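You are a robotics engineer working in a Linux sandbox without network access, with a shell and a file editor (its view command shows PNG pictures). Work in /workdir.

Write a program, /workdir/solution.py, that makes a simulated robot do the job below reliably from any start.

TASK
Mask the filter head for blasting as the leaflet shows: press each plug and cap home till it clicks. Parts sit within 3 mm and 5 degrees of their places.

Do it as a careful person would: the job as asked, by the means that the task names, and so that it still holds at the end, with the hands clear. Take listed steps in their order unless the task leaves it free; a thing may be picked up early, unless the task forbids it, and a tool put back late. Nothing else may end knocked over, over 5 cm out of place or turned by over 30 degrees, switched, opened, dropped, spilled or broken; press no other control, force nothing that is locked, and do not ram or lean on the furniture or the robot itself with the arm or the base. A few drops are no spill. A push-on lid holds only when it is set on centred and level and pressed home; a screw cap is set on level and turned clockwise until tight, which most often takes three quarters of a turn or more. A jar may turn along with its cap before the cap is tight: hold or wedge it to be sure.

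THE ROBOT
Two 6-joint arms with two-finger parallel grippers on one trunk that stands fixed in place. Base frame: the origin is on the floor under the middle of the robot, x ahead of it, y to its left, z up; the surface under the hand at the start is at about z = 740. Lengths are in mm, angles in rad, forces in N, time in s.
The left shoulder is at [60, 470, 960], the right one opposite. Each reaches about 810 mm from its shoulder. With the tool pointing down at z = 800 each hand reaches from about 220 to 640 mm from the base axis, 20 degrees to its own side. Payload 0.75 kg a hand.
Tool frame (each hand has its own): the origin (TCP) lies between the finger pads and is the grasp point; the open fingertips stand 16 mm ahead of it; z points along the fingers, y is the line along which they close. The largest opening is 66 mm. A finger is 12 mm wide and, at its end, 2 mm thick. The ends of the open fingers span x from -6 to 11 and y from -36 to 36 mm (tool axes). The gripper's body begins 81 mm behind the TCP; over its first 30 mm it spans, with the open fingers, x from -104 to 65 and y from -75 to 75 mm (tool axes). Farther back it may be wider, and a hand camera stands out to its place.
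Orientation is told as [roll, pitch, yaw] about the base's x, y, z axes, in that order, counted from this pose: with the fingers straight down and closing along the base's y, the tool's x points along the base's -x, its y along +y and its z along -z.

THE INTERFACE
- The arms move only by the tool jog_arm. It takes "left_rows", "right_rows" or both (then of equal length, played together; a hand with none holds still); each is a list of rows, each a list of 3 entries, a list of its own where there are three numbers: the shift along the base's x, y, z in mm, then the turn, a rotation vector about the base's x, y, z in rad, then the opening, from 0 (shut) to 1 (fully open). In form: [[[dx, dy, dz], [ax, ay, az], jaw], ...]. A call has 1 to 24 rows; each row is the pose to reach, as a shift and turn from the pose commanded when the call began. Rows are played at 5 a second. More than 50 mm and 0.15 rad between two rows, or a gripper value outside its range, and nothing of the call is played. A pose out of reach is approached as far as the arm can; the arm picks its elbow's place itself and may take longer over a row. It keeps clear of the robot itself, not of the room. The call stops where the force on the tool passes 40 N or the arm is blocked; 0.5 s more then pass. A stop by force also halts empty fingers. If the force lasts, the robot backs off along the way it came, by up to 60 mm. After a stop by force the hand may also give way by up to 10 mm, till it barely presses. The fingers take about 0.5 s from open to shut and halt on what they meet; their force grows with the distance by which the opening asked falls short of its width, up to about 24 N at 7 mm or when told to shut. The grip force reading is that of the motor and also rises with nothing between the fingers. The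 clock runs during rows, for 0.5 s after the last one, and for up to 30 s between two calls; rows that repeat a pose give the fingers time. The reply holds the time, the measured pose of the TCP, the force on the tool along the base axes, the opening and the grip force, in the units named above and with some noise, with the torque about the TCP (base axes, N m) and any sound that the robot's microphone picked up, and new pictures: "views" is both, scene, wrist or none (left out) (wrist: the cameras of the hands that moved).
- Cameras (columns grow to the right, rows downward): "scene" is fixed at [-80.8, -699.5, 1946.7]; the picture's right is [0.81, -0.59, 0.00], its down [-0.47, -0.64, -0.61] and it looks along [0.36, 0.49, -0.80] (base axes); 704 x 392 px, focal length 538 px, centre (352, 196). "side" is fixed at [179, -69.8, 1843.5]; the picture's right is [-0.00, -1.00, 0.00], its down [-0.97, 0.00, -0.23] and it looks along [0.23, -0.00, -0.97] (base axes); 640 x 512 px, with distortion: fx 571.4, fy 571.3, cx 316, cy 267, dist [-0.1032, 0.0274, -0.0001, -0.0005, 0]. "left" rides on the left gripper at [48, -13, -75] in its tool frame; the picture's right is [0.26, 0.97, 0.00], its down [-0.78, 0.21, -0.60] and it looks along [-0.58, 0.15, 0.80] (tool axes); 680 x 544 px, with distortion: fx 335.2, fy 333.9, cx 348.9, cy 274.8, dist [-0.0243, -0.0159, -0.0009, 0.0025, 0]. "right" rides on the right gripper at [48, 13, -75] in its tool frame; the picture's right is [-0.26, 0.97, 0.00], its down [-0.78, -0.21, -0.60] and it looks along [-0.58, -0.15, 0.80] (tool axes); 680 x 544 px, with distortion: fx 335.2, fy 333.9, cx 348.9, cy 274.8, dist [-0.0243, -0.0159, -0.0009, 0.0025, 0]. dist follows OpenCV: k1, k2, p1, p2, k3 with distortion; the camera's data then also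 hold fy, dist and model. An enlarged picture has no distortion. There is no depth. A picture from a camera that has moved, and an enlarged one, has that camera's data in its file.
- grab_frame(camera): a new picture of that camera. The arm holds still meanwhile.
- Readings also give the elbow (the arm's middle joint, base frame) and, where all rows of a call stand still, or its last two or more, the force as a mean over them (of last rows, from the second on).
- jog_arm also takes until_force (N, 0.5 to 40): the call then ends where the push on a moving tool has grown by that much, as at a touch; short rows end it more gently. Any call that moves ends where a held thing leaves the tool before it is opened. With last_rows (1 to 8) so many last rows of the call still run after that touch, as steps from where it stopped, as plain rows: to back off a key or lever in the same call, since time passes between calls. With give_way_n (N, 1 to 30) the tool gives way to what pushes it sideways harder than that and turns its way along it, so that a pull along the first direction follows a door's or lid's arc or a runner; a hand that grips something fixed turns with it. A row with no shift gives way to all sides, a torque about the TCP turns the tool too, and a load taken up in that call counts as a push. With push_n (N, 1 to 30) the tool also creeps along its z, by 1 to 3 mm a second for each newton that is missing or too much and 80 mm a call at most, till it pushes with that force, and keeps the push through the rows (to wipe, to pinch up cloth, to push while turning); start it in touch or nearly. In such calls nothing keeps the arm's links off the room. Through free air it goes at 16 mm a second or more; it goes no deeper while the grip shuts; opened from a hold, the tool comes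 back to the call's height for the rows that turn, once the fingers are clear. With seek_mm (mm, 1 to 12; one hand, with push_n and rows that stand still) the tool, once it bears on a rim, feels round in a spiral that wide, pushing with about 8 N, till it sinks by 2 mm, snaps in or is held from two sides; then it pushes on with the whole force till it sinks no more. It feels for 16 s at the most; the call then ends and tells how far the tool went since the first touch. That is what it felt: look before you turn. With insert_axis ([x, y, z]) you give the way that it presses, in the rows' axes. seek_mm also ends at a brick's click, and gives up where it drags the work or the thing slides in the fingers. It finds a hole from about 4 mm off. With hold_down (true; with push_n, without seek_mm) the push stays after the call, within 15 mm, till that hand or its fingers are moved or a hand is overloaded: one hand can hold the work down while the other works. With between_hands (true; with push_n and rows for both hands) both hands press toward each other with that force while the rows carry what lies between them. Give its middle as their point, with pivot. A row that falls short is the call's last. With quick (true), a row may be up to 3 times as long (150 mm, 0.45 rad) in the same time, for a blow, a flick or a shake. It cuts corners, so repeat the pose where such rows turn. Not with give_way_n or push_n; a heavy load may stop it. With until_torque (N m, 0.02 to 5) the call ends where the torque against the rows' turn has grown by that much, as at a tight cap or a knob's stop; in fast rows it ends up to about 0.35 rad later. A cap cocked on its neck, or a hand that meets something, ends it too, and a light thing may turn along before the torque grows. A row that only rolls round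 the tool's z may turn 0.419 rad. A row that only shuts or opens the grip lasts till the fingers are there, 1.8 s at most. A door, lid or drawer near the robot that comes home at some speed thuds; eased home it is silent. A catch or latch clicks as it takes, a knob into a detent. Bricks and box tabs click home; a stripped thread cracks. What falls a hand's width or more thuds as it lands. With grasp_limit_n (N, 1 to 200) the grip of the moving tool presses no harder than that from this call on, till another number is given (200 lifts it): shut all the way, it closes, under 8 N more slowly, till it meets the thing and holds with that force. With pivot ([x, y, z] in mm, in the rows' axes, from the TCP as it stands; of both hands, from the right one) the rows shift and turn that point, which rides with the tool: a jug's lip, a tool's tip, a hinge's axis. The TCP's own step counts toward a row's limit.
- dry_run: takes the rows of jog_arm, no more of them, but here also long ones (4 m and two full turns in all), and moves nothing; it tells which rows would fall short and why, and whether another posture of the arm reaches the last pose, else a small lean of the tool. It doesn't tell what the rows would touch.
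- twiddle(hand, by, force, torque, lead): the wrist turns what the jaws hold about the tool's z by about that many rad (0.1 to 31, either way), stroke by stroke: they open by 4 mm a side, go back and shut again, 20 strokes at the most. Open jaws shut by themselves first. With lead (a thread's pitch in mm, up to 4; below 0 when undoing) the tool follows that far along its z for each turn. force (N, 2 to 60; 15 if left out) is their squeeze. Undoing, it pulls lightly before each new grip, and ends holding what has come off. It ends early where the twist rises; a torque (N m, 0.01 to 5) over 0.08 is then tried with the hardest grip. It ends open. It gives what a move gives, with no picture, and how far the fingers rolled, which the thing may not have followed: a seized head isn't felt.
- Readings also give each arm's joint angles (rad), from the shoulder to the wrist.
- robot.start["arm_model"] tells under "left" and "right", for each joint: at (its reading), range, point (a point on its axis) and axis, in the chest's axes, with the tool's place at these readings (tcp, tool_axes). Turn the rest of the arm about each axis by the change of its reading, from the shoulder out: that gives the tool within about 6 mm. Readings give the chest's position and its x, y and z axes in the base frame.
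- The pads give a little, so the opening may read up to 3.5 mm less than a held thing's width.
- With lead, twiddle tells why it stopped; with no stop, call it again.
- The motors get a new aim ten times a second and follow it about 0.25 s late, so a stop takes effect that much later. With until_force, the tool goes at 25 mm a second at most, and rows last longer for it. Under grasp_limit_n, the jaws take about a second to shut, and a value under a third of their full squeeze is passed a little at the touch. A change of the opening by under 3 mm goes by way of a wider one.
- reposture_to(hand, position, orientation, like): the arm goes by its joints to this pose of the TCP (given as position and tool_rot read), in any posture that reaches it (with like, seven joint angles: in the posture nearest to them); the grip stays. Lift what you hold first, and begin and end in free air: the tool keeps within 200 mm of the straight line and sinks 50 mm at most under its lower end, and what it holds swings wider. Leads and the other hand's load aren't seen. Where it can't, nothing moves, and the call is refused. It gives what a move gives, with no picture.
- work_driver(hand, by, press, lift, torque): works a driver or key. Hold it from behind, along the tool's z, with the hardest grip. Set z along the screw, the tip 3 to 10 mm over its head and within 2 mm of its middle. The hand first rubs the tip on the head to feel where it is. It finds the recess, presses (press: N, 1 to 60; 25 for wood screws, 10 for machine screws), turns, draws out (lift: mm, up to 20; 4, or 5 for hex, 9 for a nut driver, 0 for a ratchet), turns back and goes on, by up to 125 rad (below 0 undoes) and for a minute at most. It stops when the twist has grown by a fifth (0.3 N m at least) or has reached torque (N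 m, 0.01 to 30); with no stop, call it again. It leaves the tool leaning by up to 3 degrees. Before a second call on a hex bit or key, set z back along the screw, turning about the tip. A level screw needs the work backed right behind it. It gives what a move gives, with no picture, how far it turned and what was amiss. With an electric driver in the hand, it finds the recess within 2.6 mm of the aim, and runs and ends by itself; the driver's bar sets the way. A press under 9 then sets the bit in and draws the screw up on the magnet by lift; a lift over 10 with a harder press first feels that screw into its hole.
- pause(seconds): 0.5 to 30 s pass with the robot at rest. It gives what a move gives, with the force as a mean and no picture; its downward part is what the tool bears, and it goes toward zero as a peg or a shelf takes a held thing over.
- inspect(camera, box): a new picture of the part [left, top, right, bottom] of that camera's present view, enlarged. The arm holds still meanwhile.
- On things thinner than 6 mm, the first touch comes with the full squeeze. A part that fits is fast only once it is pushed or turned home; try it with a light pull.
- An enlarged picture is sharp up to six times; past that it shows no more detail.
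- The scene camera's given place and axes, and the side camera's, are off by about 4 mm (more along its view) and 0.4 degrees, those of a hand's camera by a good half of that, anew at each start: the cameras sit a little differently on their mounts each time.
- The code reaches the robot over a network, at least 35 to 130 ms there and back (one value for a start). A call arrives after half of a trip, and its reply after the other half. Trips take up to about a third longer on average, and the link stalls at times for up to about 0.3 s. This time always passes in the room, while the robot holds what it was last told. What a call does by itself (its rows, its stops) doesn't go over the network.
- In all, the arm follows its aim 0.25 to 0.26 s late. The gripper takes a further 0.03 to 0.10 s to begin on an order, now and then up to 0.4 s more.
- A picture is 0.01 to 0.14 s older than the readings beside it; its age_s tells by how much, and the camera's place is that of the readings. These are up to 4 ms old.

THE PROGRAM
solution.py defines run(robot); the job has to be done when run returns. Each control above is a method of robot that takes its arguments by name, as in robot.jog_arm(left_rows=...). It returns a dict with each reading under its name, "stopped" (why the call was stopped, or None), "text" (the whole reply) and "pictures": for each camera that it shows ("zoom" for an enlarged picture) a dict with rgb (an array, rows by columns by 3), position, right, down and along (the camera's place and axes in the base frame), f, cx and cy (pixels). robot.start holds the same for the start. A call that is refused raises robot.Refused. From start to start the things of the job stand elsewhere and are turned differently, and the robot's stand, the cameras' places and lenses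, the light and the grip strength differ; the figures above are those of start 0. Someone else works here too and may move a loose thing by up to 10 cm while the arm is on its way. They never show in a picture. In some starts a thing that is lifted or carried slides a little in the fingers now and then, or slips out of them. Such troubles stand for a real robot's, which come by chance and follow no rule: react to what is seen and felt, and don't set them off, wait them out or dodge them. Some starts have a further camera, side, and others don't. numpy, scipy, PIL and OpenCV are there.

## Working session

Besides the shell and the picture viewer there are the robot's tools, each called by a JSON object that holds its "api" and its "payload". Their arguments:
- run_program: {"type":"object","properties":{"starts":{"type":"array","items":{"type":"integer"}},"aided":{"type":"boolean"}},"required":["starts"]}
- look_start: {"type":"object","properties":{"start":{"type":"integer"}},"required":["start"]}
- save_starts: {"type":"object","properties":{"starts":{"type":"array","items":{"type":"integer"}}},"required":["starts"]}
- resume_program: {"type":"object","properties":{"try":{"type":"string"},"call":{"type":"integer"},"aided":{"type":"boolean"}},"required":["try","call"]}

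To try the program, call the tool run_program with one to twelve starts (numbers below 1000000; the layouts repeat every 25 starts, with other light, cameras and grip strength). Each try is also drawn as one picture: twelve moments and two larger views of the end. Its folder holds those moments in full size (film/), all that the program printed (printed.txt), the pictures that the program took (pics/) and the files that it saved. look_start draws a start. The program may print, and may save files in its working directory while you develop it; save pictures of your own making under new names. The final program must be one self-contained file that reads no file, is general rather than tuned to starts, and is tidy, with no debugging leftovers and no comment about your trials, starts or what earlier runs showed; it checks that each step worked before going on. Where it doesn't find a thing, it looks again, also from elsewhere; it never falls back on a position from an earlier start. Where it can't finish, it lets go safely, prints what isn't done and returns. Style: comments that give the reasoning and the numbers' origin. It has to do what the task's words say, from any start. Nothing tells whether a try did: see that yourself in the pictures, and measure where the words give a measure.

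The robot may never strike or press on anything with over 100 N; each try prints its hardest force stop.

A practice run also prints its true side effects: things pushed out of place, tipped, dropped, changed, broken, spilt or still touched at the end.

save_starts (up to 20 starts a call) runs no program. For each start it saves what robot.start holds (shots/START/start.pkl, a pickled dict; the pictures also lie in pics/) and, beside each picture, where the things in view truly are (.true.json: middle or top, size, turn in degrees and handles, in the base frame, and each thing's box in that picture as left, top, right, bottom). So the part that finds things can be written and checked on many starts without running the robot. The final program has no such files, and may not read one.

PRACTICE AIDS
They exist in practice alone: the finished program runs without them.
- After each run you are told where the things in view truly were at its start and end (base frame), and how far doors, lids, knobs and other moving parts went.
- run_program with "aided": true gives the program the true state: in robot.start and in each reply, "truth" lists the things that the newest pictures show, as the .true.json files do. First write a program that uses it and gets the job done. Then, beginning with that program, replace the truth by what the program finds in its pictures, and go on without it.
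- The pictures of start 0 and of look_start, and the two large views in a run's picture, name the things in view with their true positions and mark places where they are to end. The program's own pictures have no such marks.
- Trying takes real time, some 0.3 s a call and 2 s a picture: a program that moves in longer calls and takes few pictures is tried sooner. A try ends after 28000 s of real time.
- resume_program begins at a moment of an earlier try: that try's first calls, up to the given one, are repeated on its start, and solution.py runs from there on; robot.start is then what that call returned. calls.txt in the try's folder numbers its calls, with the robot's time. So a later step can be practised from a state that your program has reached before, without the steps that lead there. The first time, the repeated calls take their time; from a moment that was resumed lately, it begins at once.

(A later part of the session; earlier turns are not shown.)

```bash
cd /workdir && cat src/p1_geom.py src/p2_vision.py
```

```text
"""Mask the filter head as the leaflet shows.

Order: the yellow spigot cap, 2 blue, 3 green and 2 orange plugs, 4 red stud caps.

The fixed cameras tell roughly where things are. The arms' readings are some
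millimetres and degrees off, so every grasp and insertion is aimed with the hand's
camera: models of the part and of the head are laid onto the edges in its pictures.
Lengths are in mm, angles in rad, poses are 4 x 4 matrices.
"""
from copy import copy
from dataclasses import dataclass, replace
from itertools import product

import cv2
import numpy as np
from scipy.optimize import linear_sum_assignment
from scipy.spatial import ConvexHull
from scipy.spatial.transform import Rotation

BENCH = 740.0  # height of the work surface, from the robot's description
UP = np.array([0.0, 0.0, 1.0])
DOWN = np.diag([-1.0, 1.0, -1.0])  # the tool's axes at roll = pitch = yaw = 0
DEG = np.pi / 180
inv, norm = np.linalg.inv, np.linalg.norm


# ---------------------------------------------------------------- geometry

def turn(vector):
    return cv2.Rodrigues(np.asarray(vector, float))[0]


def turn_of(matrix):
    return Rotation.from_matrix(matrix[:3, :3]).as_rotvec()


def unit(v):
    return v / np.maximum(norm(v, axis=-1, keepdims=True), 1e-12)


def angle(a, b):
    return np.arctan2(norm(np.cross(a, b)), np.dot(a, b))


def between(a, b):
    """The smallest turn that takes direction a to direction b."""
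    axis = np.cross(a, b)
    if norm(axis) < 1e-9:
        axis = np.cross(a, [0.6, 0.8, 0.0])
    return turn(unit(axis) * angle(a, b))


def about(axis, a):
    """Turns by the angles `a` about the y (1) or z (2) axis."""
    i, j = (axis + 1) % 3, (axis + 2) % 3
    m = np.zeros(np.shape(a) + (3, 3))
    m[..., axis, axis] = 1
    m[..., i, i] = m[..., j, j] = np.cos(a)
    m[..., j, i], m[..., i, j] = np.sin(a), -np.sin(a)
    return m


def frame(origin=(0, 0, 0), axes=np.eye(3)):
    pose = np.eye(4)
    pose[:3, :3], pose[:3, 3] = axes, origin
    return pose


def place(pose, points):
    """Points given in a pose's frame, in the outer frame; also for many poses."""
    origin = pose[:3, 3] if pose.ndim == 2 else pose[..., None, :3, 3]
    return np.asarray(points, float) @ np.swapaxes(pose[..., :3, :3], -1, -2) + origin


def shifted(pose, shift):
    return frame(shift) @ pose


def on_bench(pose):
    """The nearest pose that stands level on the bench."""
    return frame([*pose[:2, 3], BENCH], between(pose[:3, 2], UP) @ pose[:3, :3])


def difference(a, b):
    """The shift and the turn from pose b to pose a, as six numbers."""
    return np.r_[a[:3, 3] - b[:3, 3], turn_of(a[:3, :3] @ b[:3, :3].T)]


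def ramp(value, easy, hard):
    """A cost: 0 up to `easy`, 1 at `hard`, then steep, and endless 30 % beyond."""
    x = np.clip((value - easy) / (hard - easy), 0, 2)
    return np.where(x < 1.3, np.maximum(x ** 2, x ** 10), np.inf)


def ring(count):
    a = np.arange(count) * 2 * np.pi / count
    return np.column_stack([np.cos(a), np.sin(a), np.zeros(count)])


# ---------------------------------------------------------------- the things
# Sizes are measured in enlarged pictures. The head's frame lies on the bench under
# its spigot, x along its length, y toward the row of three ports.

PLATE = (122.0, 78.0, 18.0, 22.0)  # half length, half width, corner radius, height
BLOCK = (103.5, 61.0, 1.0, 18.0)  # the white plug block, likewise
LEAFLET = (210.0, 96.0, 265.0)  # half width, how far its top leans back, height
DECK = (165.0, 140.0)  # front and height of the robot's deck, with the margin the arms keep to it
STORES = (650.0, 135.0)  # likewise of a bin and a tape roll along the bench's back, often out of view
PORT_TOP, SPIGOT_TOP, STUD_TOP = 35.0, 41.0, 43.0


@dataclass(frozen=True, eq=False)
class Kind:
    """A sort of part. Its frame lies in the middle of its foot, z along its axis."""
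    name: str
    hues: tuple  # lowest, usual and highest hue of its pixels, in degrees
    profile: tuple  # convex pieces, each as (height, radius) pairs
    grip_z: tuple  # height at which the pads take it, from its top and from its foot
    seats: tuple  # its places on the head
    entry_z: float  # height of its foot in the head's frame where it starts to engage
    home_z: float  # and where it is home
    port: tuple = ()  # a plug's port: inner and outer radius

    @property
    def height(self):
        return self.profile[-1][-1][0]

    @property
    def radius(self):
        return max(r for piece in self.profile for _, r in piece)

    @property
    def opening(self):
        """The fingers pass it with 6.5 mm to spare on each side."""
        return 2 * self.radius + 13

    @property
    def pieces(self):
        return [np.vstack([ring(48) * r + UP * z for z, r in piece]) for piece in self.profile]

    @property
    def rests(self):
        """The poses in which it can stand or lie on a level at z = 0, upright first."""
        section = [(side * r, z) for piece in self.profile for z, r in piece for side in (1, -1)]
        hull, poses = ConvexHull(section), []
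        for (a, b), (nr, nz, offset) in zip(hull.points[hull.simplices], hull.equations):
            if nr > -1e-9 and norm(a - b) > 6:
                axes = about(1, np.arccos(np.clip(-nz, -1, 1)))
                poses.append(frame([-axes[0, 2] * self.height / 2, 0, -offset], axes))
        return sorted(poses, key=lambda pose: -pose[2, 2])

    def width_at(self, z):
        return 2 * np.interp(z, *np.vstack(self.profile).T)


def plug(shank, flange, knob):
    return (((0, shank - 1.7), (1.7, shank), (11, shank)),
            ((11, flange), (14, flange)),
            ((14, knob), (31, knob), (32, knob - 1)))


def cap(radius, height):
    return (((0, radius), (height - 2, radius), (height, radius - 2)),)


YELLOW = Kind("yellow spigot cap", (38, 52, 75), cap(23.5, 21), (13, 8), ((0, 0),), SPIGOT_TOP, 26)
BLUE = Kind("blue plug", (195, 222, 250), plug(12.7, 17.5, 10.6), (26, 4),
            ((74, 0), (-74, 0)), PORT_TOP, 25, (12.85, 18.65))
GREEN = Kind("green plug", (95, 132, 170), plug(8.15, 12.5, 7.8), (26, 4),
             ((48, 54), (0, 58), (-48, 54)), PORT_TOP, 25, (8.35, 13.65))
ORANGE = Kind("orange plug", (14, 23, 38), plug(5.2, 9.5, 6.3), (26, 4),
              ((30, -55), (-30, -55)), PORT_TOP, 25, (5.35, 10.6))
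RED = Kind("red stud cap", (-20, 2, 14), cap(8, 24), (18, 6),
           ((102, 58), (102, -58), (-102, 58), (-102, -58)), STUD_TOP, 25)
KINDS = (YELLOW, BLUE, GREEN, ORANGE, RED)  # in the leaflet's order


@dataclass(eq=False)
class Part:
    kind: Kind
    pose: np.ndarray
    examined: bool = False  # seen from near by, not just as a patch of colour
    failures: int = 0

    @property
    def middle(self):
        return place(self.pose, UP * self.kind.height / 2)

    @property
    def tilt(self):
        return angle(self.pose[:3, 2], UP)


def rounded_rectangle(half_x, half_y, corner, step):
    """Points on the outline and their outward normals."""
    points, normals = [], []
    for n in ring(4 * max(1, round(corner / 2))):
        points.append(n * corner + np.sign(n.round(6)) * [half_x - corner, half_y - corner, 0])
        normals.append(n)
    for side in (1, -1):
        for x in np.arange(corner - half_x, half_x - corner, step):
            points.append([x, side * half_y, 0])
            normals.append([0, side, 0])
        for y in np.arange(corner - half_y, half_y - corner, step):
            points.append([side * half_x, y, 0])
            normals.append([side, 0, 0])
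    return np.array(points, float), np.array(normals, float)


def outside_slab(pose, size, points):
    """How far the points lie outside a slab's outline, seen from above."""
    over = abs(place(inv(pose), points)[..., :2]) - size[:2] + size[2]
    return norm(np.maximum(over, 0), axis=-1) + np.minimum(over.max(-1), 0) - size[2]


def finger(opening, side, back):
    """Corners of a finger's section `back` mm behind its tip, in the tool's frame.

    In order: inner far, inner near (the camera's side), outer near, outer far.
    The slopes are read from the fingers' outline in the hand cameras.
    """
    far, near = -1.5 - 0.355 * back, 8.5 + 0.191 * back
    inner, outer = opening / 2 + 0.096 * back, opening / 2 + 1.8 + 0.463 * back
    return np.array([[x, side * y, 16 - back] for x, y in
                     ((far, inner), (near, inner), (near, outer), (far, outer))])


def gripper_points(opening):
    """Points on the gripper's hull, in the tool's frame."""
    points = [finger(opening, side, back) for side in (1, -1) for back in (0, 7, 15, 25, 40, 60)]
    for side in (1, -1):
        points += [[[x, side * y, z] for x, y, z in (
            (36, opening / 2 + 30, -55), (-25, opening / 2 + 30, -45),  # the fingers' roots
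            (35, 75, -81), (-35, 75, -81), (-35, 40, -81),  # their rail
            (58, 28, -66), (66, 28, -81), (66, 28, -105),  # the hand's camera
            (-82, 25, -92), (-104, 25, -98), (-104, 25, -140),  # the bracket opposite
            (45, 45, -150), (45, 45, -200), (-45, 45, -200))]]  # the wrist
    return np.vstack(points)


# ---------------------------------------------------------------- pictures

def disc(radius):
    return cv2.getStructuringElement(cv2.MORPH_ELLIPSE, (2 * radius + 1,) * 2)


def grown(mask, radius):
    return cv2.dilate(mask.astype(np.uint8), disc(radius)) > 0


def sample(image, uv):
    uv = uv.astype(np.float32)
    return cv2.remap(image, uv[..., 0], uv[..., 1], cv2.INTER_LINEAR,
                     borderMode=cv2.BORDER_REPLICATE)


def directions(image, faint):
    """The way to the brighter side at each pixel, of length 1 on any clear edge."""
    slope = np.dstack([cv2.Sobel(image, cv2.CV_32F, 1, 0), cv2.Sobel(image, cv2.CV_32F, 0, 1)]) / 8
    return slope / np.sqrt((slope ** 2).sum(2, keepdims=True) + np.float32(faint ** 2))


class Picture:
    """An undistorted, white-balanced picture and its camera's pose."""

    def __init__(self, data):
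        self.lens = np.array([[data["f"], 0, data["cx"]],
                              [0, data.get("fy", data["f"]), data["cy"]], [0, 0, 1.0]])
        u, _, v = np.linalg.svd(np.column_stack([data["right"], data["down"], data["along"]]))
        self.pose = frame(data["position"], u @ v)
        rgb = np.asarray(data["rgb"], np.float32)
        self.size = np.array(rgb.shape[1::-1])
        shown = np.ones(self.size[::-1], np.float32)
        if "dist" in data:
            rgb, shown = (cv2.undistort(a, self.lens, np.array(data["dist"], float))
                          for a in (rgb, shown))
        self.hidden = grown(np.pad(shown[1:-1, 1:-1], 1) < 0.99, 2)  # where an edge tells nothing
        rgb = cv2.GaussianBlur(rgb, (0, 0), 0.7)
        # Bench, head and wall are grey, so the tint of the duller pixels is the camera's.
        some = rgb[::4, ::4].reshape(-1, 3)
        some = some[(some.min(1) > 50) & (some.max(1) < 245) & (some.min(1) > 0.72 * some.max(1))]
        if len(some) > 200:
            rgb /= np.median(some / some.mean(1, keepdims=True), 0)
        self.grey = rgb.mean(2) / 255
        hue, saturation, value = cv2.split(cv2.cvtColor(rgb / 255, cv2.COLOR_RGB2HSV))
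        self.hue = (hue + 60) % 360 - 60
        self.chroma = saturation * value
        self.screens = []  # (pose, size) of slabs that may stand before a part
        self.coloured = (saturation > 0.3) & (self.chroma > 0.06)  # grey things stay under 0.22

    @property
    def eye(self):
        return self.pose[:3, 3]

    def depth(self, points):
        return (points - self.eye) @ self.pose[:3, 2]

    def pixels(self, points):
        c = (points - self.eye) @ self.pose[:3, :3]
        return c[..., :2] / np.maximum(c[..., 2:], 1.0) * self.lens.diagonal()[:2] + self.lens[:2, 2]

    def ray(self, uv):
        return unit(self.pose[:3, :3] @ inv(self.lens) @ [uv[0], uv[1], 1.0])

    def on_level(self, uv, z):
        ray = self.ray(uv)
        return self.eye + ray * (z - self.eye[2]) / min(ray[2], -0.02)

    def shows(self, uv):
        u, v = np.clip(np.round(uv), 0, self.size - 1).astype(int).T
        return ~self.hidden[v, u]

    def sees(self, points):
        seen, sight = (self.depth(points) > 10) & self.shows(self.pixels(points)), self.eye - points
        for pose, size in self.screens:
            rise = (BENCH + size[3] - points[:, 2:]) / sight[:, 2:]
            seen &= (rise[:, 0] < 0) | (outside_slab(pose, size, points + rise * sight) > 4)
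        return seen

    def cover(self, pieces):
        """The pixels covered by convex bodies, each given by its corners."""
        mask = np.zeros(self.grey.shape, np.uint8)
        for corners in pieces:
            if self.depth(corners).min() > 2:
                uv = np.round(self.pixels(corners) * 8).astype(np.int32)
                cv2.fillConvexPoly(mask, cv2.convexHull(uv), 1, shift=3)
        return mask > 0

    def without(self, mask):
        """The same picture with more of it hidden."""
        other = copy(self)
        other.hidden = self.hidden | mask
        return other

    def patches(self, kind):
        return self.coloured & (self.hue >= kind.hues[0]) & (self.hue < kind.hues[2])

    def silhouette(self, kind):
        """1 on parts of this kind, 0 elsewhere, graded at the rim for sub-pixel edges."""
        mask = self.patches(kind)
        chroma = self.chroma * grown(mask, 2) * (mask | ~self.coloured)
        graded = chroma / np.maximum(cv2.dilate(chroma, disc(2)), 0.06)
        return cv2.GaussianBlur(np.where(grown(~mask, 2), graded, 1).astype(np.float32), (0, 0), 0.7)


# ---------------------------------------------------------------- laying models onto edges

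def find_edges(image, uv, across, signed, reach, faint):
    """Offset in pixels from each point to the likeliest edge, and how clear that is."""
    steps = np.arange(-reach - 1, reach + 1.01, 0.5 if reach < 8 else 1.0)
    line = uv[:, None] + steps[:, None] * across[:, None]
    along = across[:, None, ::-1] * [1, -1]
    profile = sum(sample(image, line + k * along) for k in (-1.5, 0, 1.5)) / 3
    slope = np.gradient(profile, steps, axis=1)
    slope = np.where(signed[:, None], np.maximum(slope, 0), abs(slope))
    before, here, after = slope[:, :-2], slope[:, 1:-1], slope[:, 2:]
    merit = ((here > before) & (here >= after)) * np.sqrt(here) * np.exp(-(steps[1:-1] / reach) ** 2)
    best = np.arange(len(uv)), merit.argmax(1)
    fine = 0.5 * (before - after)[best] / np.minimum((before - 2 * here + after)[best], -1e-9)
    clear = here[best] ** 2 * (merit[best] > 0)
    offset = steps[1:-1][best[1]] + np.clip(fine, -1, 1) * (steps[1] - steps[0])
    return offset, clear / (clear + faint ** 2)


@dataclass
class Fit:
    pose: np.ndarray
    hits: float = 0.0  # how many of the model's points lie on an edge
    share: float = 0.0  # the same, as a share of those in view


def align(pic, image, edges, pose, reaches, spread, faint, guess=None, near=1.0):
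    """Move `pose` until the model's edges lie on the image's (robust Gauss-Newton).

    edges(eye) gives the points, tangents and signedness of the edges seen from `eye`,
    in the model's frame; walking along a tangent, the brighter side is on the left.
    `spread` (mm, rad) is how far the pose may be from `guess`; `reaches` are the
    search widths in pixels, round by round.
    """
    guess = pose if guess is None else guess
    prior = np.repeat(np.asarray(spread, float), 3) ** -2
    fit = Fit(pose)
    for reach in reaches:
        points, tangents, signed = edges(place(inv(pose), pic.eye))
        points = place(pose, points)
        seen = pic.sees(points)
        if seen.sum() < 12:
            return Fit(pose)
        points, signed = points[seen], signed[seen]
        # The plane through the eye and an edge: only motion along its normal shows.
        normals = np.cross(tangents[seen] @ pose[:3, :3].T, points - pic.eye)
        normals /= np.maximum(norm(normals @ pic.pose[:3, :2], axis=1, keepdims=True), 1e-9)
        offset, clear = find_edges(image, pic.pixels(points), normals @ pic.pose[:3, :2],
                                   signed, reach, faint)
        gain = normals * (pic.lens[0, 0] / pic.depth(points))[:, None]
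        rows = np.hstack([gain, np.cross(points - pose[:3, 3], gain)])
        astray = difference(pose, guess)
        step, noise = np.zeros(6), max(1.0, 0.3 * reach)
        for scale in (1.0, 0.6, 0.4, 0.3, 0.3):
            weight = clear / (1 + ((offset - rows @ step) / (scale * reach)) ** 2) ** 2 / noise ** 2
            step = np.linalg.solve(rows.T @ (weight[:, None] * rows) + np.diag(prior),
                                   rows.T @ (weight * offset) - prior * astray)
        pose = frame(pose[:3, 3] + step[:3], turn(step[3:]) @ pose[:3, :3])
        hits = float(clear @ (abs(offset - rows @ step) < near))
        fit = Fit(pose, hits, hits / len(points))
    return fit


def finger_edges(opening):
    """The open fingers' outline near their tips, as the hand's camera sees it."""
    points, tangents = [], []
    for side in (1, -1):
        tip = finger(opening, side, 0)
        corners = [finger(opening, side, 40)[0], *tip[:3], finger(opening, side, 30)[2]]
        for a, b, count in zip(corners, corners[1:], (20, 8, 1, 20)):
            points += list(np.linspace(a, b, count + 2)[1:-1])
            tangents += [side * (b - a)] * count
    return lambda eye: (np.array(points), np.array(tangents), np.ones(len(points), bool))


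# ---------------------------------------------------------------- seeing the head

PLATE_OUTLINE = rounded_rectangle(*PLATE[:3], step=5)


def head_edges(eye):
    """The head's edges that can be seen from `eye`."""
    found, posts = [], []

    def add(points, outward, brighter, keep=None):
        """brighter: 1 inside the edge, -1 outside, 0 either (on bright metal)."""
        keep = slice(None) if keep is None else keep
        tangents = np.cross(UP, outward) * (brighter or 1)
        found.append((points[keep], tangents[keep], np.full(len(points), brighter != 0)[keep]))

    def circle(xy, radius, z, brighter, front=False):
        outward = ring(4 * int(np.clip(radius, 6, 14)))
        points = np.array([*xy, z]) + radius * outward
        add(points, outward, brighter, ((eye - points) * outward).sum(1) > 0 if front else None)

    def post(xy, radius, top, brighter):
        circle(xy, radius, top, brighter, front=True)  # its far rim is grey on grey
        circle(xy, radius, PLATE[3], -1, front=True)
        posts.append((xy, radius, top))

    for kind in (BLUE, GREEN, ORANGE):
        for xy in kind.seats:
            circle(xy, kind.port[0], PORT_TOP, -1)
            post(xy, kind.port[1], PORT_TOP, 1)
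    post((0, 0), 26, 26, 0)  # the spigot's collar, then its face and its bore
    circle((0, 0), 17.2, SPIGOT_TOP, 0)
    circle((0, 0), 11.9, SPIGOT_TOP, -1)
    posts.append(((0, 0), 19, SPIGOT_TOP - 2))
    for xy in RED.seats:
        post(xy, 9, 25, 0)  # a stud's washer, then its tip
        circle(xy, 2.9, STUD_TOP, 1)
        posts.append((xy, 3.6, STUD_TOP - 1))
    # The plate's edge has a 1 mm chamfer: its lower line shows where it faces the eye.
    outline, outward = PLATE_OUTLINE
    points = outline + UP * (PLATE[3] - 1) - 0.2 * outward
    away = ((eye - points) * (outward + UP)).sum(1) < 0
    add(points + away[:, None] * (UP - outward), outward, 1)

    points, tangents, signed = (np.concatenate(a) for a in zip(*found))
    sight, seen = eye - points, np.ones(len(points), bool)
    for xy, radius, top in posts:
        to_post, below = xy - points[:, :2], np.maximum(top - points[:, 2], 0) / sight[:, 2]
        t = np.clip((to_post * sight[:, :2]).sum(1) / (sight[:, :2] ** 2).sum(1), 0, below)
        seen &= (below <= 0) | (norm(to_post - t[:, None] * sight[:, :2], axis=1) > radius - 0.02)
    return points[seen], tangents[seen], signed[seen]


def follow_head(pic, pose, reaches=(10, 10, 7, 5, 3, 2, 2)):
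    """Fit the head from a pose that is right within a few pixels."""
    pic = pic.without(grown(pic.coloured, 3))  # parts hide what lies behind them
    return align(pic, pic.grey, head_edges, pose, reaches, (30, 0.2), faint=0.008)


def search_head(pic, pose, around, reach=110):
    """Fit the head from a rough pose: slide its edges over the picture, then refine.

    It is also tried a little nearer, farther and turned about the point `around`.
    """
    shrink, margin = 3, reach // 3
    field = directions(pic.grey, 0.008) * ~(pic.hidden | grown(pic.coloured, 3))[..., None]
    field = cv2.GaussianBlur(field, (0, 0), 3.5)[::shrink, ::shrink]
    field = np.pad(field, ((2 * margin,) * 2, (2 * margin,) * 2, (0, 0)))
    sight, tries = unit(around - pic.eye), []
    for nearer in (-0.12, -0.06, 0, 0.06, 0.12):
        for yaw in (-0.14, -0.07, 0, 0.07, 0.14):
            pivot = around + sight * nearer * min(norm(around - pic.eye), 200)
            trial = frame(pivot, turn(UP * yaw)) @ frame(-around) @ pose
            points, tangents, signed = head_edges(place(inv(trial), pic.eye))
            points = place(trial, points)
            across = unit(np.cross(tangents @ trial[:3, :3].T, points - pic.eye) @ pic.pose[:3, :2])
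            stamp = np.zeros(field[2 * margin:, 2 * margin:].shape, np.float32)
            u, v = np.round(pic.pixels(points) / shrink).astype(int).T + margin
            keep = signed & (u >= 0) & (v >= 0) & (u < stamp.shape[1]) & (v < stamp.shape[0])
            stamp[v[keep], u[keep]] = across[keep]
            _, score, _, at = cv2.minMaxLoc(cv2.matchTemplate(field, stamp, cv2.TM_CCORR))
            uv = pic.pixels(pivot)
            swing = between(pic.ray(uv), pic.ray(uv + shrink * (np.array(at) - margin)))
            tries.append((score, shifted(trial, (swing - np.eye(3)) @ (pivot - pic.eye))))
    tries.sort(key=lambda t: -t[0])
    fits = [follow_head(pic, trial, (16, 16, 12, 10, 8, 6, 4, 3, 2, 2)) for _, trial in tries[:5]]
    return max(fits, key=lambda fit: fit.hits)


# ---------------------------------------------------------------- seeing a part

def part_edges(kind):
    """A part's outline: the hulls of its pieces, less what lies inside another piece."""
    pieces, spacing = kind.pieces, (kind.height + 2 * kind.radius) / 70

    def edges(eye):
        view = between(UP, UP * kind.height / 2 - eye)

        def flat(points):
            c = (points - eye) @ view
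            return (norm(eye) * c[:, :2] / c[:, 2:]).astype(np.float32)

        hulls = [piece[cv2.convexHull(flat(piece), returnPoints=False)[::-1, 0]] for piece in pieces]
        points, tangents = [], []
        for hull in hulls:
            sides = np.roll(hull, -1, 0) - hull
            lengths = norm(np.roll(flat(hull), -1, 0) - flat(hull), axis=1)
            ends = np.cumsum(lengths)
            s = np.arange(spacing / 2, ends[-1], spacing)
            i = np.minimum(np.searchsorted(ends, s), len(ends) - 1)
            mine = hull[i] + sides[i] * (1 - (ends[i] - s) / lengths[i])[:, None]
            free = np.ones(len(mine), bool)
            for other in (flat(h) for h in hulls if h is not hull):
                outward = unit((np.roll(other, -1, 0) - other)[:, ::-1] * [-1, 1])
                free &= (flat(mine) @ outward.T - (other * outward).sum(1)).max(1) > 0.15
            points.append(mine[free])
            tangents.append(sides[i][free])
        points = np.vstack(points)
        return points, np.vstack(tangents), np.ones(len(points), bool)

    return edges


def follow_part(pic, kind, poses, spread, reach=4.0):
    """The best fit of a part's outline, from each of `poses`, `reach` mm off at most."""
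    image, edges, fits = pic.silhouette(kind), part_edges(kind), []
    pic = pic.without(grown(cv2.erode(np.uint8(pic.coloured & ~pic.patches(kind)), disc(2)), 4))
    for pose in poses:
        scale = pic.lens[0, 0] / max(pic.depth(pose[:3, 3]), 40)  # pixels per mm
        reaches = np.maximum(scale * np.r_[reach * np.array([1, 1, 0.7, 0.5]), 1.4, 1, 0.7, 0.7], 2)
        # The knobs' flutes are 0.5 mm deep, so an outline is good to half of that.
        fits.append(align(pic, image, edges, pose, reaches, spread, 0.08, near=max(0.8, 0.3 * scale)))
    return max(fits, key=lambda fit: fit.hits * fit.share)


def search_part(pic, kind, grounds):
    """Fit a part that stands or lies near one of the points `grounds`."""
    mine, pieces, poses = pic.patches(kind), kind.pieces, [frame(grounds[0])]
    margin = round(16 * pic.lens[0, 0] / max(pic.depth(grounds[0]), 60))
    votes = np.where(mine, 1, -1) * ~(pic.hidden | pic.coloured & ~mine)
    votes = np.pad(votes.astype(np.float32), margin)
    for ground, rest in product(grounds, kind.rests):
        tries = []
        for yaw in np.arange(0, 360 if abs(rest[2, 2]) < 0.99 else 1, 20) * DEG:
            pose = frame(ground, about(2, yaw)) @ rest
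            stamp = pic.cover([place(pose, piece) for piece in pieces]).astype(np.uint8)
            u, v, w, h = cv2.boundingRect(stamp)
            if w:
                _, score, _, at = cv2.minMaxLoc(cv2.matchTemplate(
                    votes[v:v + h + 2 * margin, u:u + w + 2 * margin],
                    stamp[v:v + h, u:u + w].astype(np.float32), cv2.TM_CCORR))
                middle = place(pose, UP * kind.height / 2)
                found = pic.on_level(pic.pixels(middle) + at - margin, middle[2])
                tries.append((score, shifted(pose, found - middle)))
        poses += [pose for _, pose in sorted(tries, key=lambda t: -t[0])[:2]]
    return follow_part(pic, kind, poses, (8, 0.2))
```

```bash
cd /workdir && cat src/p3_arm.py src/p4_survey.py
```

```text
# ---------------------------------------------------------------- the arms
# Link lengths are those of robot.start["arm_model"]. Joints are listed as waist,
# shoulder, elbow, forearm roll, wrist pitch, wrist roll, with the right arm's signs.

UPPER_ARM, CRANK, FOREARM, HAND = 305.85, 0.196, 300.0, 200.0
# Coming from this far back, every joint is dragged the same way each time.
RUN_UP = np.array([15, 10, -20, 25, 25, 30]) * 1e-3
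STIFFNESS = np.array([70, 235, 225, 80, 88, 15]) * 1e3  # N mm / rad, measured on the bench
FULL_OPENING = 66.0


class Trouble(Exception):
    """A step has not worked."""


def leaning(heading, lean):
    """Axes of a tool that points down and ahead along `heading`, its camera underneath."""
    return about(2, heading) @ about(1, -lean) @ DOWN


class Arm:
    """One arm, its gripper and its camera. Poses given to it are true poses."""

    def __init__(self, robot, side):
        self.robot, self.side, self.reply = robot, side, robot.start
        self.mirror = -1 if side == "left" else 1
        model = robot.start["arm_model"][side]
        self.shoulder = np.add(robot.start["chest position"], model["point"][1])
        self.opening = FULL_OPENING
        # How far each joint truly stands from its reading, and how unsure that is.
        self.offsets, self.doubt = np.zeros(6), np.diag(np.array([1, 1, 1.3, 2.5, 2.5, 2.5]) * DEG) ** 2
        self.aim, self.aim_known = self.read, False  # the commanded pose
        self.clicked = False
        self.last_goal = self.run_up = self.lead = self.trail = np.zeros(6)  # see alight
        self.mount = inv(self.read) @ Picture(robot.start["pictures"][side]).pose
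        self.mount_known = self.has_bearings = False
        self.find_mount()

    # -- kinematics

    def joints(self, pose):
        """Joint angles, elbow up, for one pose or many; a straight elbow if out of reach."""
        wrist = pose[..., :3, 3] - HAND * pose[..., :3, 2] - self.shoulder
        waist = np.arctan2(wrist[..., 1], wrist[..., 0])
        cos = ((wrist ** 2).sum(-1) - UPPER_ARM ** 2 - FOREARM ** 2) / (2 * UPPER_ARM * FOREARM)
        bend = np.arccos(np.clip(cos, -1, 1))
        pitch = (np.arctan2(norm(wrist[..., :2], axis=-1), wrist[..., 2])
                 - np.arctan2(FOREARM * np.sin(bend), UPPER_ARM + FOREARM * np.cos(bend)))
        m = np.swapaxes(about(2, waist) @ about(1, pitch + bend), -1, -2) @ pose[..., :3, :3]
        return np.stack([waist, pitch - CRANK, bend + CRANK, np.arctan2(m[..., 1, 2], m[..., 0, 2]),
                         np.arccos(np.clip(m[..., 2, 2], -1, 1)),
                         np.arctan2(m[..., 2, 1], -m[..., 2, 0])], -1)

    def tool(self, q):
        upper = about(2, q[0]) @ about(1, q[1] + CRANK)
        fore = about(2, q[0]) @ about(1, q[1] + q[2])
        axes = fore @ about(2, q[3]) @ about(1, q[4]) @ about(2, q[5])
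        return frame(self.shoulder + (UPPER_ARM * upper + FOREARM * fore + HAND * axes)[:, 2], axes)

    def levers(self, q, point=(0, 0, 0)):
        """How far a point of the tool moves per radian of each joint."""
        here = place(self.tool(q), point)
        return np.column_stack([place(self.tool(q + d), point) - here for d in 1e-4 * np.eye(6)]) / 1e-4

    def lag(self, q, moving):
        """How far weight and friction leave each joint from its aim (measured in free air).

        `moving` is 1 or -1 for each joint, by the way that it turns.
        """
        reach = norm((self.tool(q)[:3, 3] - self.shoulder)[:2])
        return 1e-3 * (np.array([0, 0.043 * reach, 7.5, 0, 1, 0])
                       - moving * np.array([4.6, 0.03 * reach, 5.5, 3, 3, 3]))

    def strain(self, poses):
        """A cost for poses near a joint's limit, a straight elbow or a straight wrist."""
        _, shoulder, elbow, roll, pitch, spin = np.moveaxis(self.joints(poses), -1, 0)
        return (ramp(shoulder, 1.0, 1.16) + ramp(elbow, 0.85, 0.62) + ramp(abs(roll), 0.2, 2.25)
                + ramp(pitch, 0.42, 0.26) + ramp(pitch, 1.6, 2.0) + ramp(abs(spin), 1.5, 2.6))

    def outlook(self, heading, reach=240):
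        """A pose high over the bench, swung toward the other arm by `heading`; at 0 it is parked."""
        axes = leaning(self.mirror * heading, 10 * DEG)
        return frame([*(self.shoulder + reach * unit(axes[:, 2] * [1, 1, 0]))[:2], BENCH + 260], axes)

    # -- readings

    @property
    def read(self):
        axes = Rotation.from_euler("xyz", self.reply[self.side + "_tool_rot"]).as_matrix()
        return frame(self.reply[self.side + "_position"], axes @ DOWN)

    @property
    def angles(self):
        return self.joints(self.read) + self.offsets

    @property
    def pose(self):
        return self.tool(self.angles)

    @property
    def width(self):
        return self.reply[self.side + "_gripper_width"]

    def correct_by(self, seen, noise, known=None):
        """Correct the joints' offsets by a thing that stands on the bench (a Kalman step).

        `noise` (mm, rad) is how well its height and tilt are seen. If the fixed cameras
        have seen it at `known`, that counts too. Gives its corrected pose.
        """
        in_tool, q = inv(self.pose) @ seen, self.angles
        expected, across, yaw = (on_bench(seen), 1e3, 10) if known is None else (known, 5, 0.5 * DEG)

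        def error(angles):
            return difference(self.tool(angles) @ in_tool, expected)

        slopes = np.column_stack([(error(q + d) - error(q)) / 1e-4 for d in 1e-4 * np.eye(6)])
        self.doubt += np.eye(6) * (0.1 * DEG) ** 2  # they change a little with the posture
        noises = np.diag([across, across, noise[0], noise[1], noise[1], yaw]) ** 2
        gain = self.doubt @ slopes.T @ inv(slopes @ self.doubt @ slopes.T + noises)
        self.offsets = self.offsets - gain @ error(q)
        self.doubt -= gain @ slopes @ self.doubt
        return self.pose @ in_tool

    # -- moving

    def play(self, aims, **options):
        """Send the motors through these joint angles, five a second."""
        way, last = [self.aim], self.joints(self.aim)
        for q in aims:
            step = self.tool(q)  # a row may be 50 mm and 0.15 rad long
            count = int(max(norm((step - way[-1])[:3, 3]) / 45, norm(turn_of(step @ inv(way[-1]))) / 0.13))
            way += [self.tool(part) for part in np.linspace(last, q, count + 2)[1:]]
            last = q
        for first in range(1, len(way), 24):
            poses = way[first:first + 24]
            rows = [[(p - self.aim)[:3, 3].tolist(), turn_of(p @ inv(self.aim)).tolist(),
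                     self.opening / FULL_OPENING] for p in poses]
            self.reply = self.robot.jog_arm(**{self.side + "_rows": rows}, **options)
            self.aim = poses[-1]
            self.clicked |= any(word in str(self.reply.get("heard")) for word in ("snap", "click"))
            if self.reply["stopped"]:
                self.aim, self.aim_known = self.read, False
                raise Trouble(self.reply["stopped"])

    def unfold(self, pose):
        """Go to a pose by the joints; that also tells exactly what is commanded."""
        q = self.joints(pose) * [self.mirror, 1, 1, self.mirror, 1, self.mirror]
        self.reply = self.robot.reposture_to(
            hand=self.side, position=pose[:3, 3].tolist(), like=np.insert(q, 2, 0).tolist(),
            orientation=Rotation.from_matrix(pose[:3, :3] @ DOWN).as_euler("xyz").tolist())
        self.aim_known = not self.reply["stopped"]
        self.aim = pose if self.aim_known else self.read

    def line(self, start, end, bow=0.0):
        """Poses on a line, bowed toward the robot by `bow`; the wrist's joints turn evenly."""
        first, last = self.joints(start), self.joints(end)
        count = int(max((norm((end - start)[:3, 3]) + 2 * bow) / 22, abs(last - first).max() / 0.1)) + 1
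        poses = []
        for t in np.arange(1, count + 1) / count:
            goal = (start + t * (end - start))[:3, 3] - [bow * np.sin(np.pi * t), 0, 0]
            q = first + t * (last - first)
            for _ in range(4):  # damped Newton steps on the three large joints
                levers = self.levers(q)[:, :3]
                q[:3] += np.linalg.solve(levers.T @ levers + 400 * np.eye(3),
                                         levers.T @ (goal - self.tool(q)[:3, 3]))
            poses.append(self.tool(q))
        return poses

    def follow(self, poses):
        q = self.joints(np.array([self.pose, *poses]))
        self.play([b - self.offsets - self.lag(b, np.tanh((b - a) / 0.005)) for a, b in zip(q, q[1:])])

    def go(self, pose):
        self.follow(self.line(self.pose, pose))

    def alight(self, pose):
        """Come straight down onto a pose from 20 mm above; give how far it was missed.

        Friction leaves the joints off their aim, but by the same amount after the
        same run-up. So each descent aims off by what the ones before it missed.
        """
        way = [self.joints(shifted(pose, UP * height)) for height in (20, 20, 13, 7, 3, 0, 0)]
        run_up = abs(RUN_UP) * np.sign(way[0] - way[-1] + 0.3 * RUN_UP)
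        again = abs(way[-1] - self.last_goal).max() < 0.08
        if not again:
            self.run_up, self.lead = run_up, -self.lag(way[-1], -np.sign(run_up))
        self.last_goal, self.trail = way[-1], self.lead - self.offsets
        self.play([q + self.trail + self.run_up * share
                   for q, share in zip(way, (1, 1, 0.3, 0, 0, 0, 0))])
        miss = (self.pose - pose)[:3, 3]
        if norm(miss) > 9:
            raise Trouble("something is in the hand's way")
        self.lead = self.lead + (0.6 if again else 0.9) * (way[-1] - self.angles)
        return miss

    def settle(self, pose, tolerance):
        for attempt in range(6):
            miss = self.alight(pose)
            if max(norm(miss[:2]), abs(miss[2]) / 2) < tolerance * (1 + 0.15 * attempt):
                break

    def glide(self, poses, push=0.0, point=(0, 0, 0)):
        """After a descent, go on through the poses, bearing down with `push` N on a point.

        Each joint is aimed off by what that force bends it, so none of it acts sideways.
        """
        aims = [q + self.trail - push * self.levers(q, point)[2] / STIFFNESS
                for q in self.joints(np.array(poses))]
        self.play(aims + aims[-1:])

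    def lower(self, pose):
        """After a descent, go on down to a pose. The last step makes up for the error so far."""
        self.glide([shifted(pose, UP * height) for height in np.linspace((self.pose - pose)[2, 3], 4, 5)[1:]])
        self.glide([shifted(pose, UP * np.clip(4 - (self.pose - pose)[2, 3], -1.5, 4))])

    def grip(self, opening, **options):
        self.opening = float(np.clip(opening, 0, FULL_OPENING))
        self.play([self.joints(self.aim)] * 2, **options)

    # -- looking

    def look(self, at=None):
        """A picture of the hand's camera; enlarged on the points `at`, if given."""
        if at is None:
            self.play([self.joints(self.aim)], views="wrist")
            pic = Picture(self.reply["pictures"][self.side])
        else:
            data = self.robot.start["pictures"][self.side]
            c = place(inv(self.pose @ self.mount), at)
            uv = c[:, :2] / c[:, 2:] * data["f"] + [data["cx"], data["cy"]]
            reply = self.robot.inspect(camera=self.side, box=box_round(uv, data))
            pic = Picture(reply["pictures"]["zoom"])
        pic.pose = self.pose @ self.mount
        pic.hidden |= self.fingers_in(pic)
        return pic

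    def fingers_in(self, pic):
        """The pixels that the fingers hide: their wedges and their bulky roots."""
        pieces = []
        for side in (1, -1):
            root = [[x, side * (self.width / 2 + y), z] for y in (4, 30)
                    for x, z in ((-25, -45), (32, -48), (36, -55), (36, -68), (-25, -68))]
            pieces += [np.vstack([finger(self.width, side, b) for b in (0, 62)]), root]
        mask = pic.cover([place(self.pose, piece) for piece in pieces])
        return grown(mask, round(0.012 * pic.lens[0, 0]))

    def find_mount(self):
        """Find where the camera truly sits, from the open fingers in its last picture."""
        pic = Picture(self.reply["pictures"][self.side])
        pic.pose = self.mount
        image = np.minimum(pic.grey, 0.33)  # only the black fingers' own edges remain
        fit = max((align(pic, image, finger_edges(FULL_OPENING), frame(start), (14, 10, 6, 4, 2, 2),
                         (3, 0.002), 0.01, guess=np.eye(4)) for start in [0 * UP, *3 * ring(6)]),
                  key=lambda fit: fit.hits)
        if fit.share > 0.55:
            self.mount, self.mount_known = inv(fit.pose) @ self.mount, True


def box_round(uv, data):
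    """The box round these pixels, kept inside the camera's picture."""
    size = np.array(np.shape(data["rgb"])[1::-1])
    low = np.clip(uv.min(0), 0, size - 40)
    return [int(v) for v in (*low, *np.clip(uv.max(0), low + 40, size))]


# ---------------------------------------------------------------- seeing the bench from afar

def bench_grid(xs, ys, step):
    return np.stack(np.meshgrid(np.arange(*xs, step), np.arange(*ys, step), BENCH), -1).reshape(-1, 3)


def sweep(pic, outline, outward, grid, yaws):
    """The three likeliest poses of a pale face with this outline, each with its score."""
    seen = grid[pic.shows(pic.pixels(grid))]
    if len(seen) < 20:
        return []
    # Whatever is darker than the bench, like the arms, is levelled out.
    level = np.percentile(sample(pic.grey, pic.pixels(seen)[None]), 30)
    image, scores = np.log(np.maximum(pic.grey, np.float32(1.1 * level + 0.01))), []
    for yaw in yaws:
        inner, outer = (sample(image, pic.pixels(grid[:, None] + points @ about(2, yaw).T))
                        for points in (outline - 8 * outward, outline + 8 * outward))
        scores.append(np.clip((inner - outer) / 0.3, -1, 1).mean(1))
    scores, found = np.array(scores), []
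    for _ in range(3):
        i, j = np.unravel_index(scores.argmax(), scores.shape)
        found.append((scores[i, j], frame(grid[j], about(2, yaws[i]))))
        scores[:, norm(grid - grid[j], axis=1) < 70] = -1
    return found


def sweep_slab(pic, size):
    outline, outward = rounded_rectangle(size[0], size[1], 1, step=14)
    return sweep(pic, outline + UP * size[3], outward, bench_grid((260, 700), (-420, 560), 12),
                 np.arange(0, 180, 6) * DEG)


def closing_in(pic, pose):
    """Search widths, in pixels, with which to refine a pose from the sweep's 12 mm grid."""
    reach = 12 * pic.lens[0, 0] / max(pic.depth(pose[:3, 3]), 150)
    return np.maximum(reach * np.array([1, 1, 0.8, 0.6, 0.4, 0.2, 0]), 2)


def sweep_leaflet(pic):
    """Its frame lies in the middle of the printed face's lower edge, x away from the robot."""
    half, slope, across = LEAFLET[0], np.array([LEAFLET[1], 0, LEAFLET[2]]), np.array([0, 1.0, 0])
    edge = [(across * y, -unit(slope)) for y in np.linspace(10 - half, half - 10, 30)]
    edge += [(across * side * half + slope * t, across * side)
             for side in (1, -1) for t in np.linspace(0.04, 0.7, 12)]
    return sweep(pic, *np.swapaxes(edge, 0, 1), bench_grid((560, 820), (-400, 400), 8),
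                 np.arange(-24, 25, 2) * DEG)


def leaflet_corners(margin):
    return np.array([[x, side * (LEAFLET[0] + margin), z] for side in (1, -1) for x, z in
                     ((0, 0), (2 * LEAFLET[1], 0), (LEAFLET[1], LEAFLET[2] + margin))])


def spots(pic, kind):
    """The middles, in pixels, of patches that have the colour and size of this kind of part."""
    mask = (pic.patches(kind) & ~pic.hidden).astype(np.uint8)
    count, labels, stats, middles = cv2.connectedComponentsWithStats(mask)
    side_view, top_view = kind.width_at(np.arange(kind.height)).sum(), np.pi * kind.radius ** 2
    for i in range(1, count):
        middle, ray = pic.on_level(middles[i], BENCH + kind.height / 2), pic.ray(middles[i])
        pixel = pic.depth(middle) / pic.lens[0, 0] * np.sqrt(ray @ pic.pose[:3, 2])  # in mm
        area = stats[i, cv2.CC_STAT_AREA] * pixel ** 2 / np.hypot(side_view * norm(ray[:2]), top_view * ray[2])
        # It may be half hidden, or two may touch; the rest of the room lies beyond the bench.
        if not (0.25 < area < 4 and 190 < middle[0] < 810 and abs(middle[1]) < 680):
            continue
        patch = labels == i
        length = 2 * pixel * cv2.minEnclosingCircle(np.argwhere(patch).astype(np.float32))[1]
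        if (length < (0.75 + 0.45 * area) * np.hypot(kind.height, 2 * kind.radius)
                and pic.chroma[patch].max() > 0.17 and abs(np.median(pic.hue[patch]) - kind.hues[1]) < 9):
            yield middles[i]


class Bench:
    """What is known of the things on the bench."""

    def __init__(self):
        self.head = self.block = self.leaflet = None
        self.parts = []  # the loose ones
        self.done = []  # (kind, seat) of those that are home
        self.decoys = []  # (kind, place) of patches that proved to be no part

    def open_seats(self, kind):
        return [seat for seat in kind.seats if (kind, seat) not in self.done]

    def home(self, kind, seat):
        return self.head @ frame([*seat, kind.home_z])

    def seat_of(self, part):
        """The open seat in which a part sits, home or not, if any."""
        for seat in self.open_seats(part.kind):
            if norm(place(inv(self.head), part.pose[:3, 3])[:2] - seat) < 5 and part.tilt < 12 * DEG:
                return seat
        return None

    @property
    def slabs(self):
        return [(pose, size) for pose, size in ((self.head, PLATE), (self.block, BLOCK))
                if pose is not None]

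    # -- learning from pictures

    def without_leaflet(self, pic):
        """It shows every part in colour, and the head too."""
        if self.leaflet is None:
            return pic
        corners = place(self.leaflet, leaflet_corners(12))
        between_corners = np.linspace(corners[:, None], corners[None], 12).reshape(-1, 3)
        in_front = between_corners[pic.depth(between_corners) > 20]
        return pic.without(pic.cover([in_front])) if len(in_front) else pic

    def find_leaflet(self, pics):
        score, pose = max((found for pic in pics for found in sweep_leaflet(pic)),
                          key=lambda found: found[0], default=(0, None))
        if score > 0.45:
            self.leaflet = pose

    def find_head(self, pics):
        """Look for the head, either way round; give whether it is clearly seen."""
        views = []
        for pic in pics:
            fits, clean = [Fit(np.eye(4))], self.without_leaflet(pic)
            for (_, pose), flip in product(sweep_slab(clean, PLATE), (0, np.pi)):
                fits.append(follow_head(clean, pose @ frame(axes=about(2, flip)), closing_in(pic, pose)))
            # The wrong way round, at most three quarters as many edges fit.
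            fit = max(fits, key=lambda f: f.hits * f.share)
            if fit.share > 0.5 and fit.hits > 250 - 12 * len(self.done):  # each part hides some
                views.append((fit.hits, on_bench(fit.pose @ frame(UP * PLATE[3])), pic))
        if views:
            self.head = max(views, key=lambda view: view[0])[1]
        for _, pose, pic in views:  # make the cameras agree
            pic.pose = shifted(pic.pose, (self.head - pose)[:3, 3])
        return bool(views)

    def find_block(self, pics):
        outline, outward = rounded_rectangle(*BLOCK[:3], step=5)
        edges = outline + UP * BLOCK[3], np.cross(UP, outward), np.ones(len(outline), bool)
        for pic in map(self.without_leaflet, pics):
            for score, pose in sweep_slab(pic, BLOCK):
                fit = align(pic, pic.grey, lambda eye: edges, pose, closing_in(pic, pose), (10, 0.1), 0.02)
                if score > 0.5 and fit.share > 0.6 and outside_slab(self.head, PLATE, pose[:3, 3]) > 40:
                    self.block = on_bench(fit.pose @ frame(UP * BLOCK[3]))
                    return

    def grounds(self, pic, uv, kind):
        """Where a part seen at this pixel may rest: on the bench, the head or the block."""
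        def under(level):
            return pic.on_level(uv, BENCH + level + kind.height / 2) - UP * kind.height / 2

        grounds = [under(size[3]) for pose, size in self.slabs
                   if outside_slab(pose, size, under(size[3])) < 8]
        if not grounds or outside_slab(self.head, PLATE, under(0)) > -12:
            grounds.insert(0, under(0))
        return grounds

    def in_the_open(self, part):
        return all(outside_slab(pose, size, part.middle) > 25 for pose, size in self.slabs)

    def rest(self, part, eye):
        """One picture tells a part's distance poorly: slide it along the sight onto the bench."""
        rest = min(part.kind.rests, key=lambda pose: abs(angle(pose[:3, 2], UP) - part.tilt))
        rest = frame(UP * BENCH, about(2, np.arctan2(part.pose[1, 2], part.pose[0, 2]))) @ rest
        sight, drop = part.middle - eye, Part(part.kind, rest).middle - part.middle
        if self.in_the_open(part) and abs(drop[2]) < 10 and angle(rest[:3, 2], part.pose[:3, 2]) < 10 * DEG:
            part.pose = shifted(rest, sight * drop[2] / sight[2] - drop)

    def about_there(self, pic, bodies):
        """The pixels of bodies on the head, allowing for a camera that is 4 mm and 0.45 degrees off."""
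        doubt = pic.lens[0, 0] * (0.008 + 4 / norm(self.head[:3, 3] - pic.eye))
        return grown(pic.cover(bodies), round(doubt))

    def note_parts(self, pic, within=np.inf):
        """Add the parts that a picture shows; a view from close by also corrects their places."""
        seated = [place(self.home(kind, seat), np.vstack(kind.pieces)) for kind, seat in self.done]
        pic = self.without_leaflet(pic).without(self.about_there(pic, seated))
        for kind in KINDS:
            known = [part for part in self.parts if part.kind is kind]
            for uv in spots(pic, kind):
                ground, ray = self.grounds(pic, uv, kind)[0], pic.ray(uv)
                if norm(ground - pic.eye) > within or any(
                        k is kind and norm(np.cross(p - pic.eye, ray)) < 25 for k, p in self.decoys):
                    continue
                off = [norm(np.cross(part.middle - pic.eye, ray)) for part in known]
                if off and min(off) < 24:  # the cameras disagree by up to 20 mm
                    part = known.pop(np.argmin(off))
                    if np.isfinite(within) and not part.examined:
                        part.pose = frame(ground)
                else:
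                    self.parts.append(Part(kind, frame(ground)))

    def check_seats(self, pics):
        """Reopen each seat that is in view but shows its part's colour in no picture."""
        for kind, seat in list(self.done):
            body = place(self.home(kind, seat), np.vstack(kind.pieces))
            shown = [(pic.patches(kind) & self.about_there(pic, [body])).any()
                     for pic in map(self.without_leaflet, pics) if pic.shows(pic.pixels(body)).all()]
            if shown and not any(shown):
                self.done.remove((kind, seat))

    # -- room for the gripper

    def from_leaflet(self, points):
        if self.leaflet is None:
            return np.full(points.shape[:-1], np.inf)
        x, y, z = np.moveaxis(place(inv(self.leaflet), points), -1, 0)
        before = (LEAFLET[1] * z - LEAFLET[2] * x) / np.hypot(*LEAFLET[1:])
        return np.maximum.reduce([before, abs(y) - LEAFLET[0], z - LEAFLET[2]])

    def free_places(self, moved):
        """Some well separated places to set a part down, those between the arms first."""
        grid = bench_grid((295, 620), (-420, 421), 15)
        room = [outside_slab(pose, size, grid) for pose, size in self.slabs] + [self.from_leaflet(grid)]
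        room += [norm((grid - part.middle)[:, :2], axis=1) - part.kind.radius
                 for part in self.parts if part is not moved]
        farther_arm = np.hypot(grid[:, 0] - 60, abs(grid[:, 1]) + 470)
        costs = ramp(np.min(room, 0) - moved.kind.radius, 70, 35) + (np.maximum(farther_arm - 540, 0) / 130) ** 2
        places = []
        while len(places) < 7 and np.isfinite(costs.min()):
            places.append(grid[costs.argmin()])
            costs[norm(grid - places[-1], axis=1) < 90] = np.inf
        return places

    def stops(self, part):
        """Poses in which a part may be set down; one that is not upright may also be laid down."""
        places = self.free_places(part)
        poses = [frame(p) for p in places]
        if part.tilt > 45 * DEG:
            lying = min(part.kind.rests[1:-1], key=lambda rest: abs(rest[2, 2]))
            poses += [frame(p, about(2, yaw)) @ lying for p in places[:3] for yaw in np.arange(0, 360, 30) * DEG]
        return poses

    def crowding(self, poses, opening, at):
        """A cost for tool poses that come near anything but the part or seat at `at`."""
        hull = gripper_points(opening)
        points = place(poses, hull)
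        height = points[..., 2] - BENCH
        # The fingertips are guided to a millimetre; the body's place is known less well.
        need = np.interp(-hull[:, 2], [-16, 80], [2, 8])

        def near(point):
            return 3 < norm((point - at)[:2]) < 230

        def from_post(middle, radius, top):
            return gap(norm(points[..., :2] - middle[:2], axis=-1) - radius, height - top)

        fixed = [height + 2, self.from_leaflet(points) - 4, gap(points[..., 0] - DECK[0], height - DECK[1])]
        fixed += [gap(outside_slab(pose, size, points), height - size[3]) for pose, size in self.slabs]
        fixed += [from_post(middle, kind.radius,
                            kind.home_z + kind.height if (kind, seat) in self.done else kind.entry_z)
                  for kind in KINDS for seat in kind.seats if near(middle := self.home(kind, seat)[:3, 3])]
        loose = np.full(height.shape, np.inf)
        for part in self.parts:
            for piece in part.kind.pieces if near(part.middle) else ():
                piece = place(part.pose, piece)
                radius = norm((piece - piece.mean(0))[:, :2], axis=1).max()
                loose = np.minimum(loose, from_post(piece.mean(0), radius, piece[:, 2].max() - BENCH))
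        overhang = points[..., 0].max(-1, where=height < STORES[1], initial=0) - max(STORES[0], at[0] + 15)
        return (ramp(np.min(fixed, 0), 3 * need, need).max(-1) + np.clip(overhang, 0, 60) / 20
                # A loose part gives way if need be.
                + np.minimum(ramp(loose, 3 * need, need).max(-1), 6 - np.minimum(loose.min(-1), 0)))


def gap(beside, above):
    return np.hypot(np.maximum(beside, 0), np.maximum(above, 0)) + np.minimum(np.maximum(beside, above), 0)
```

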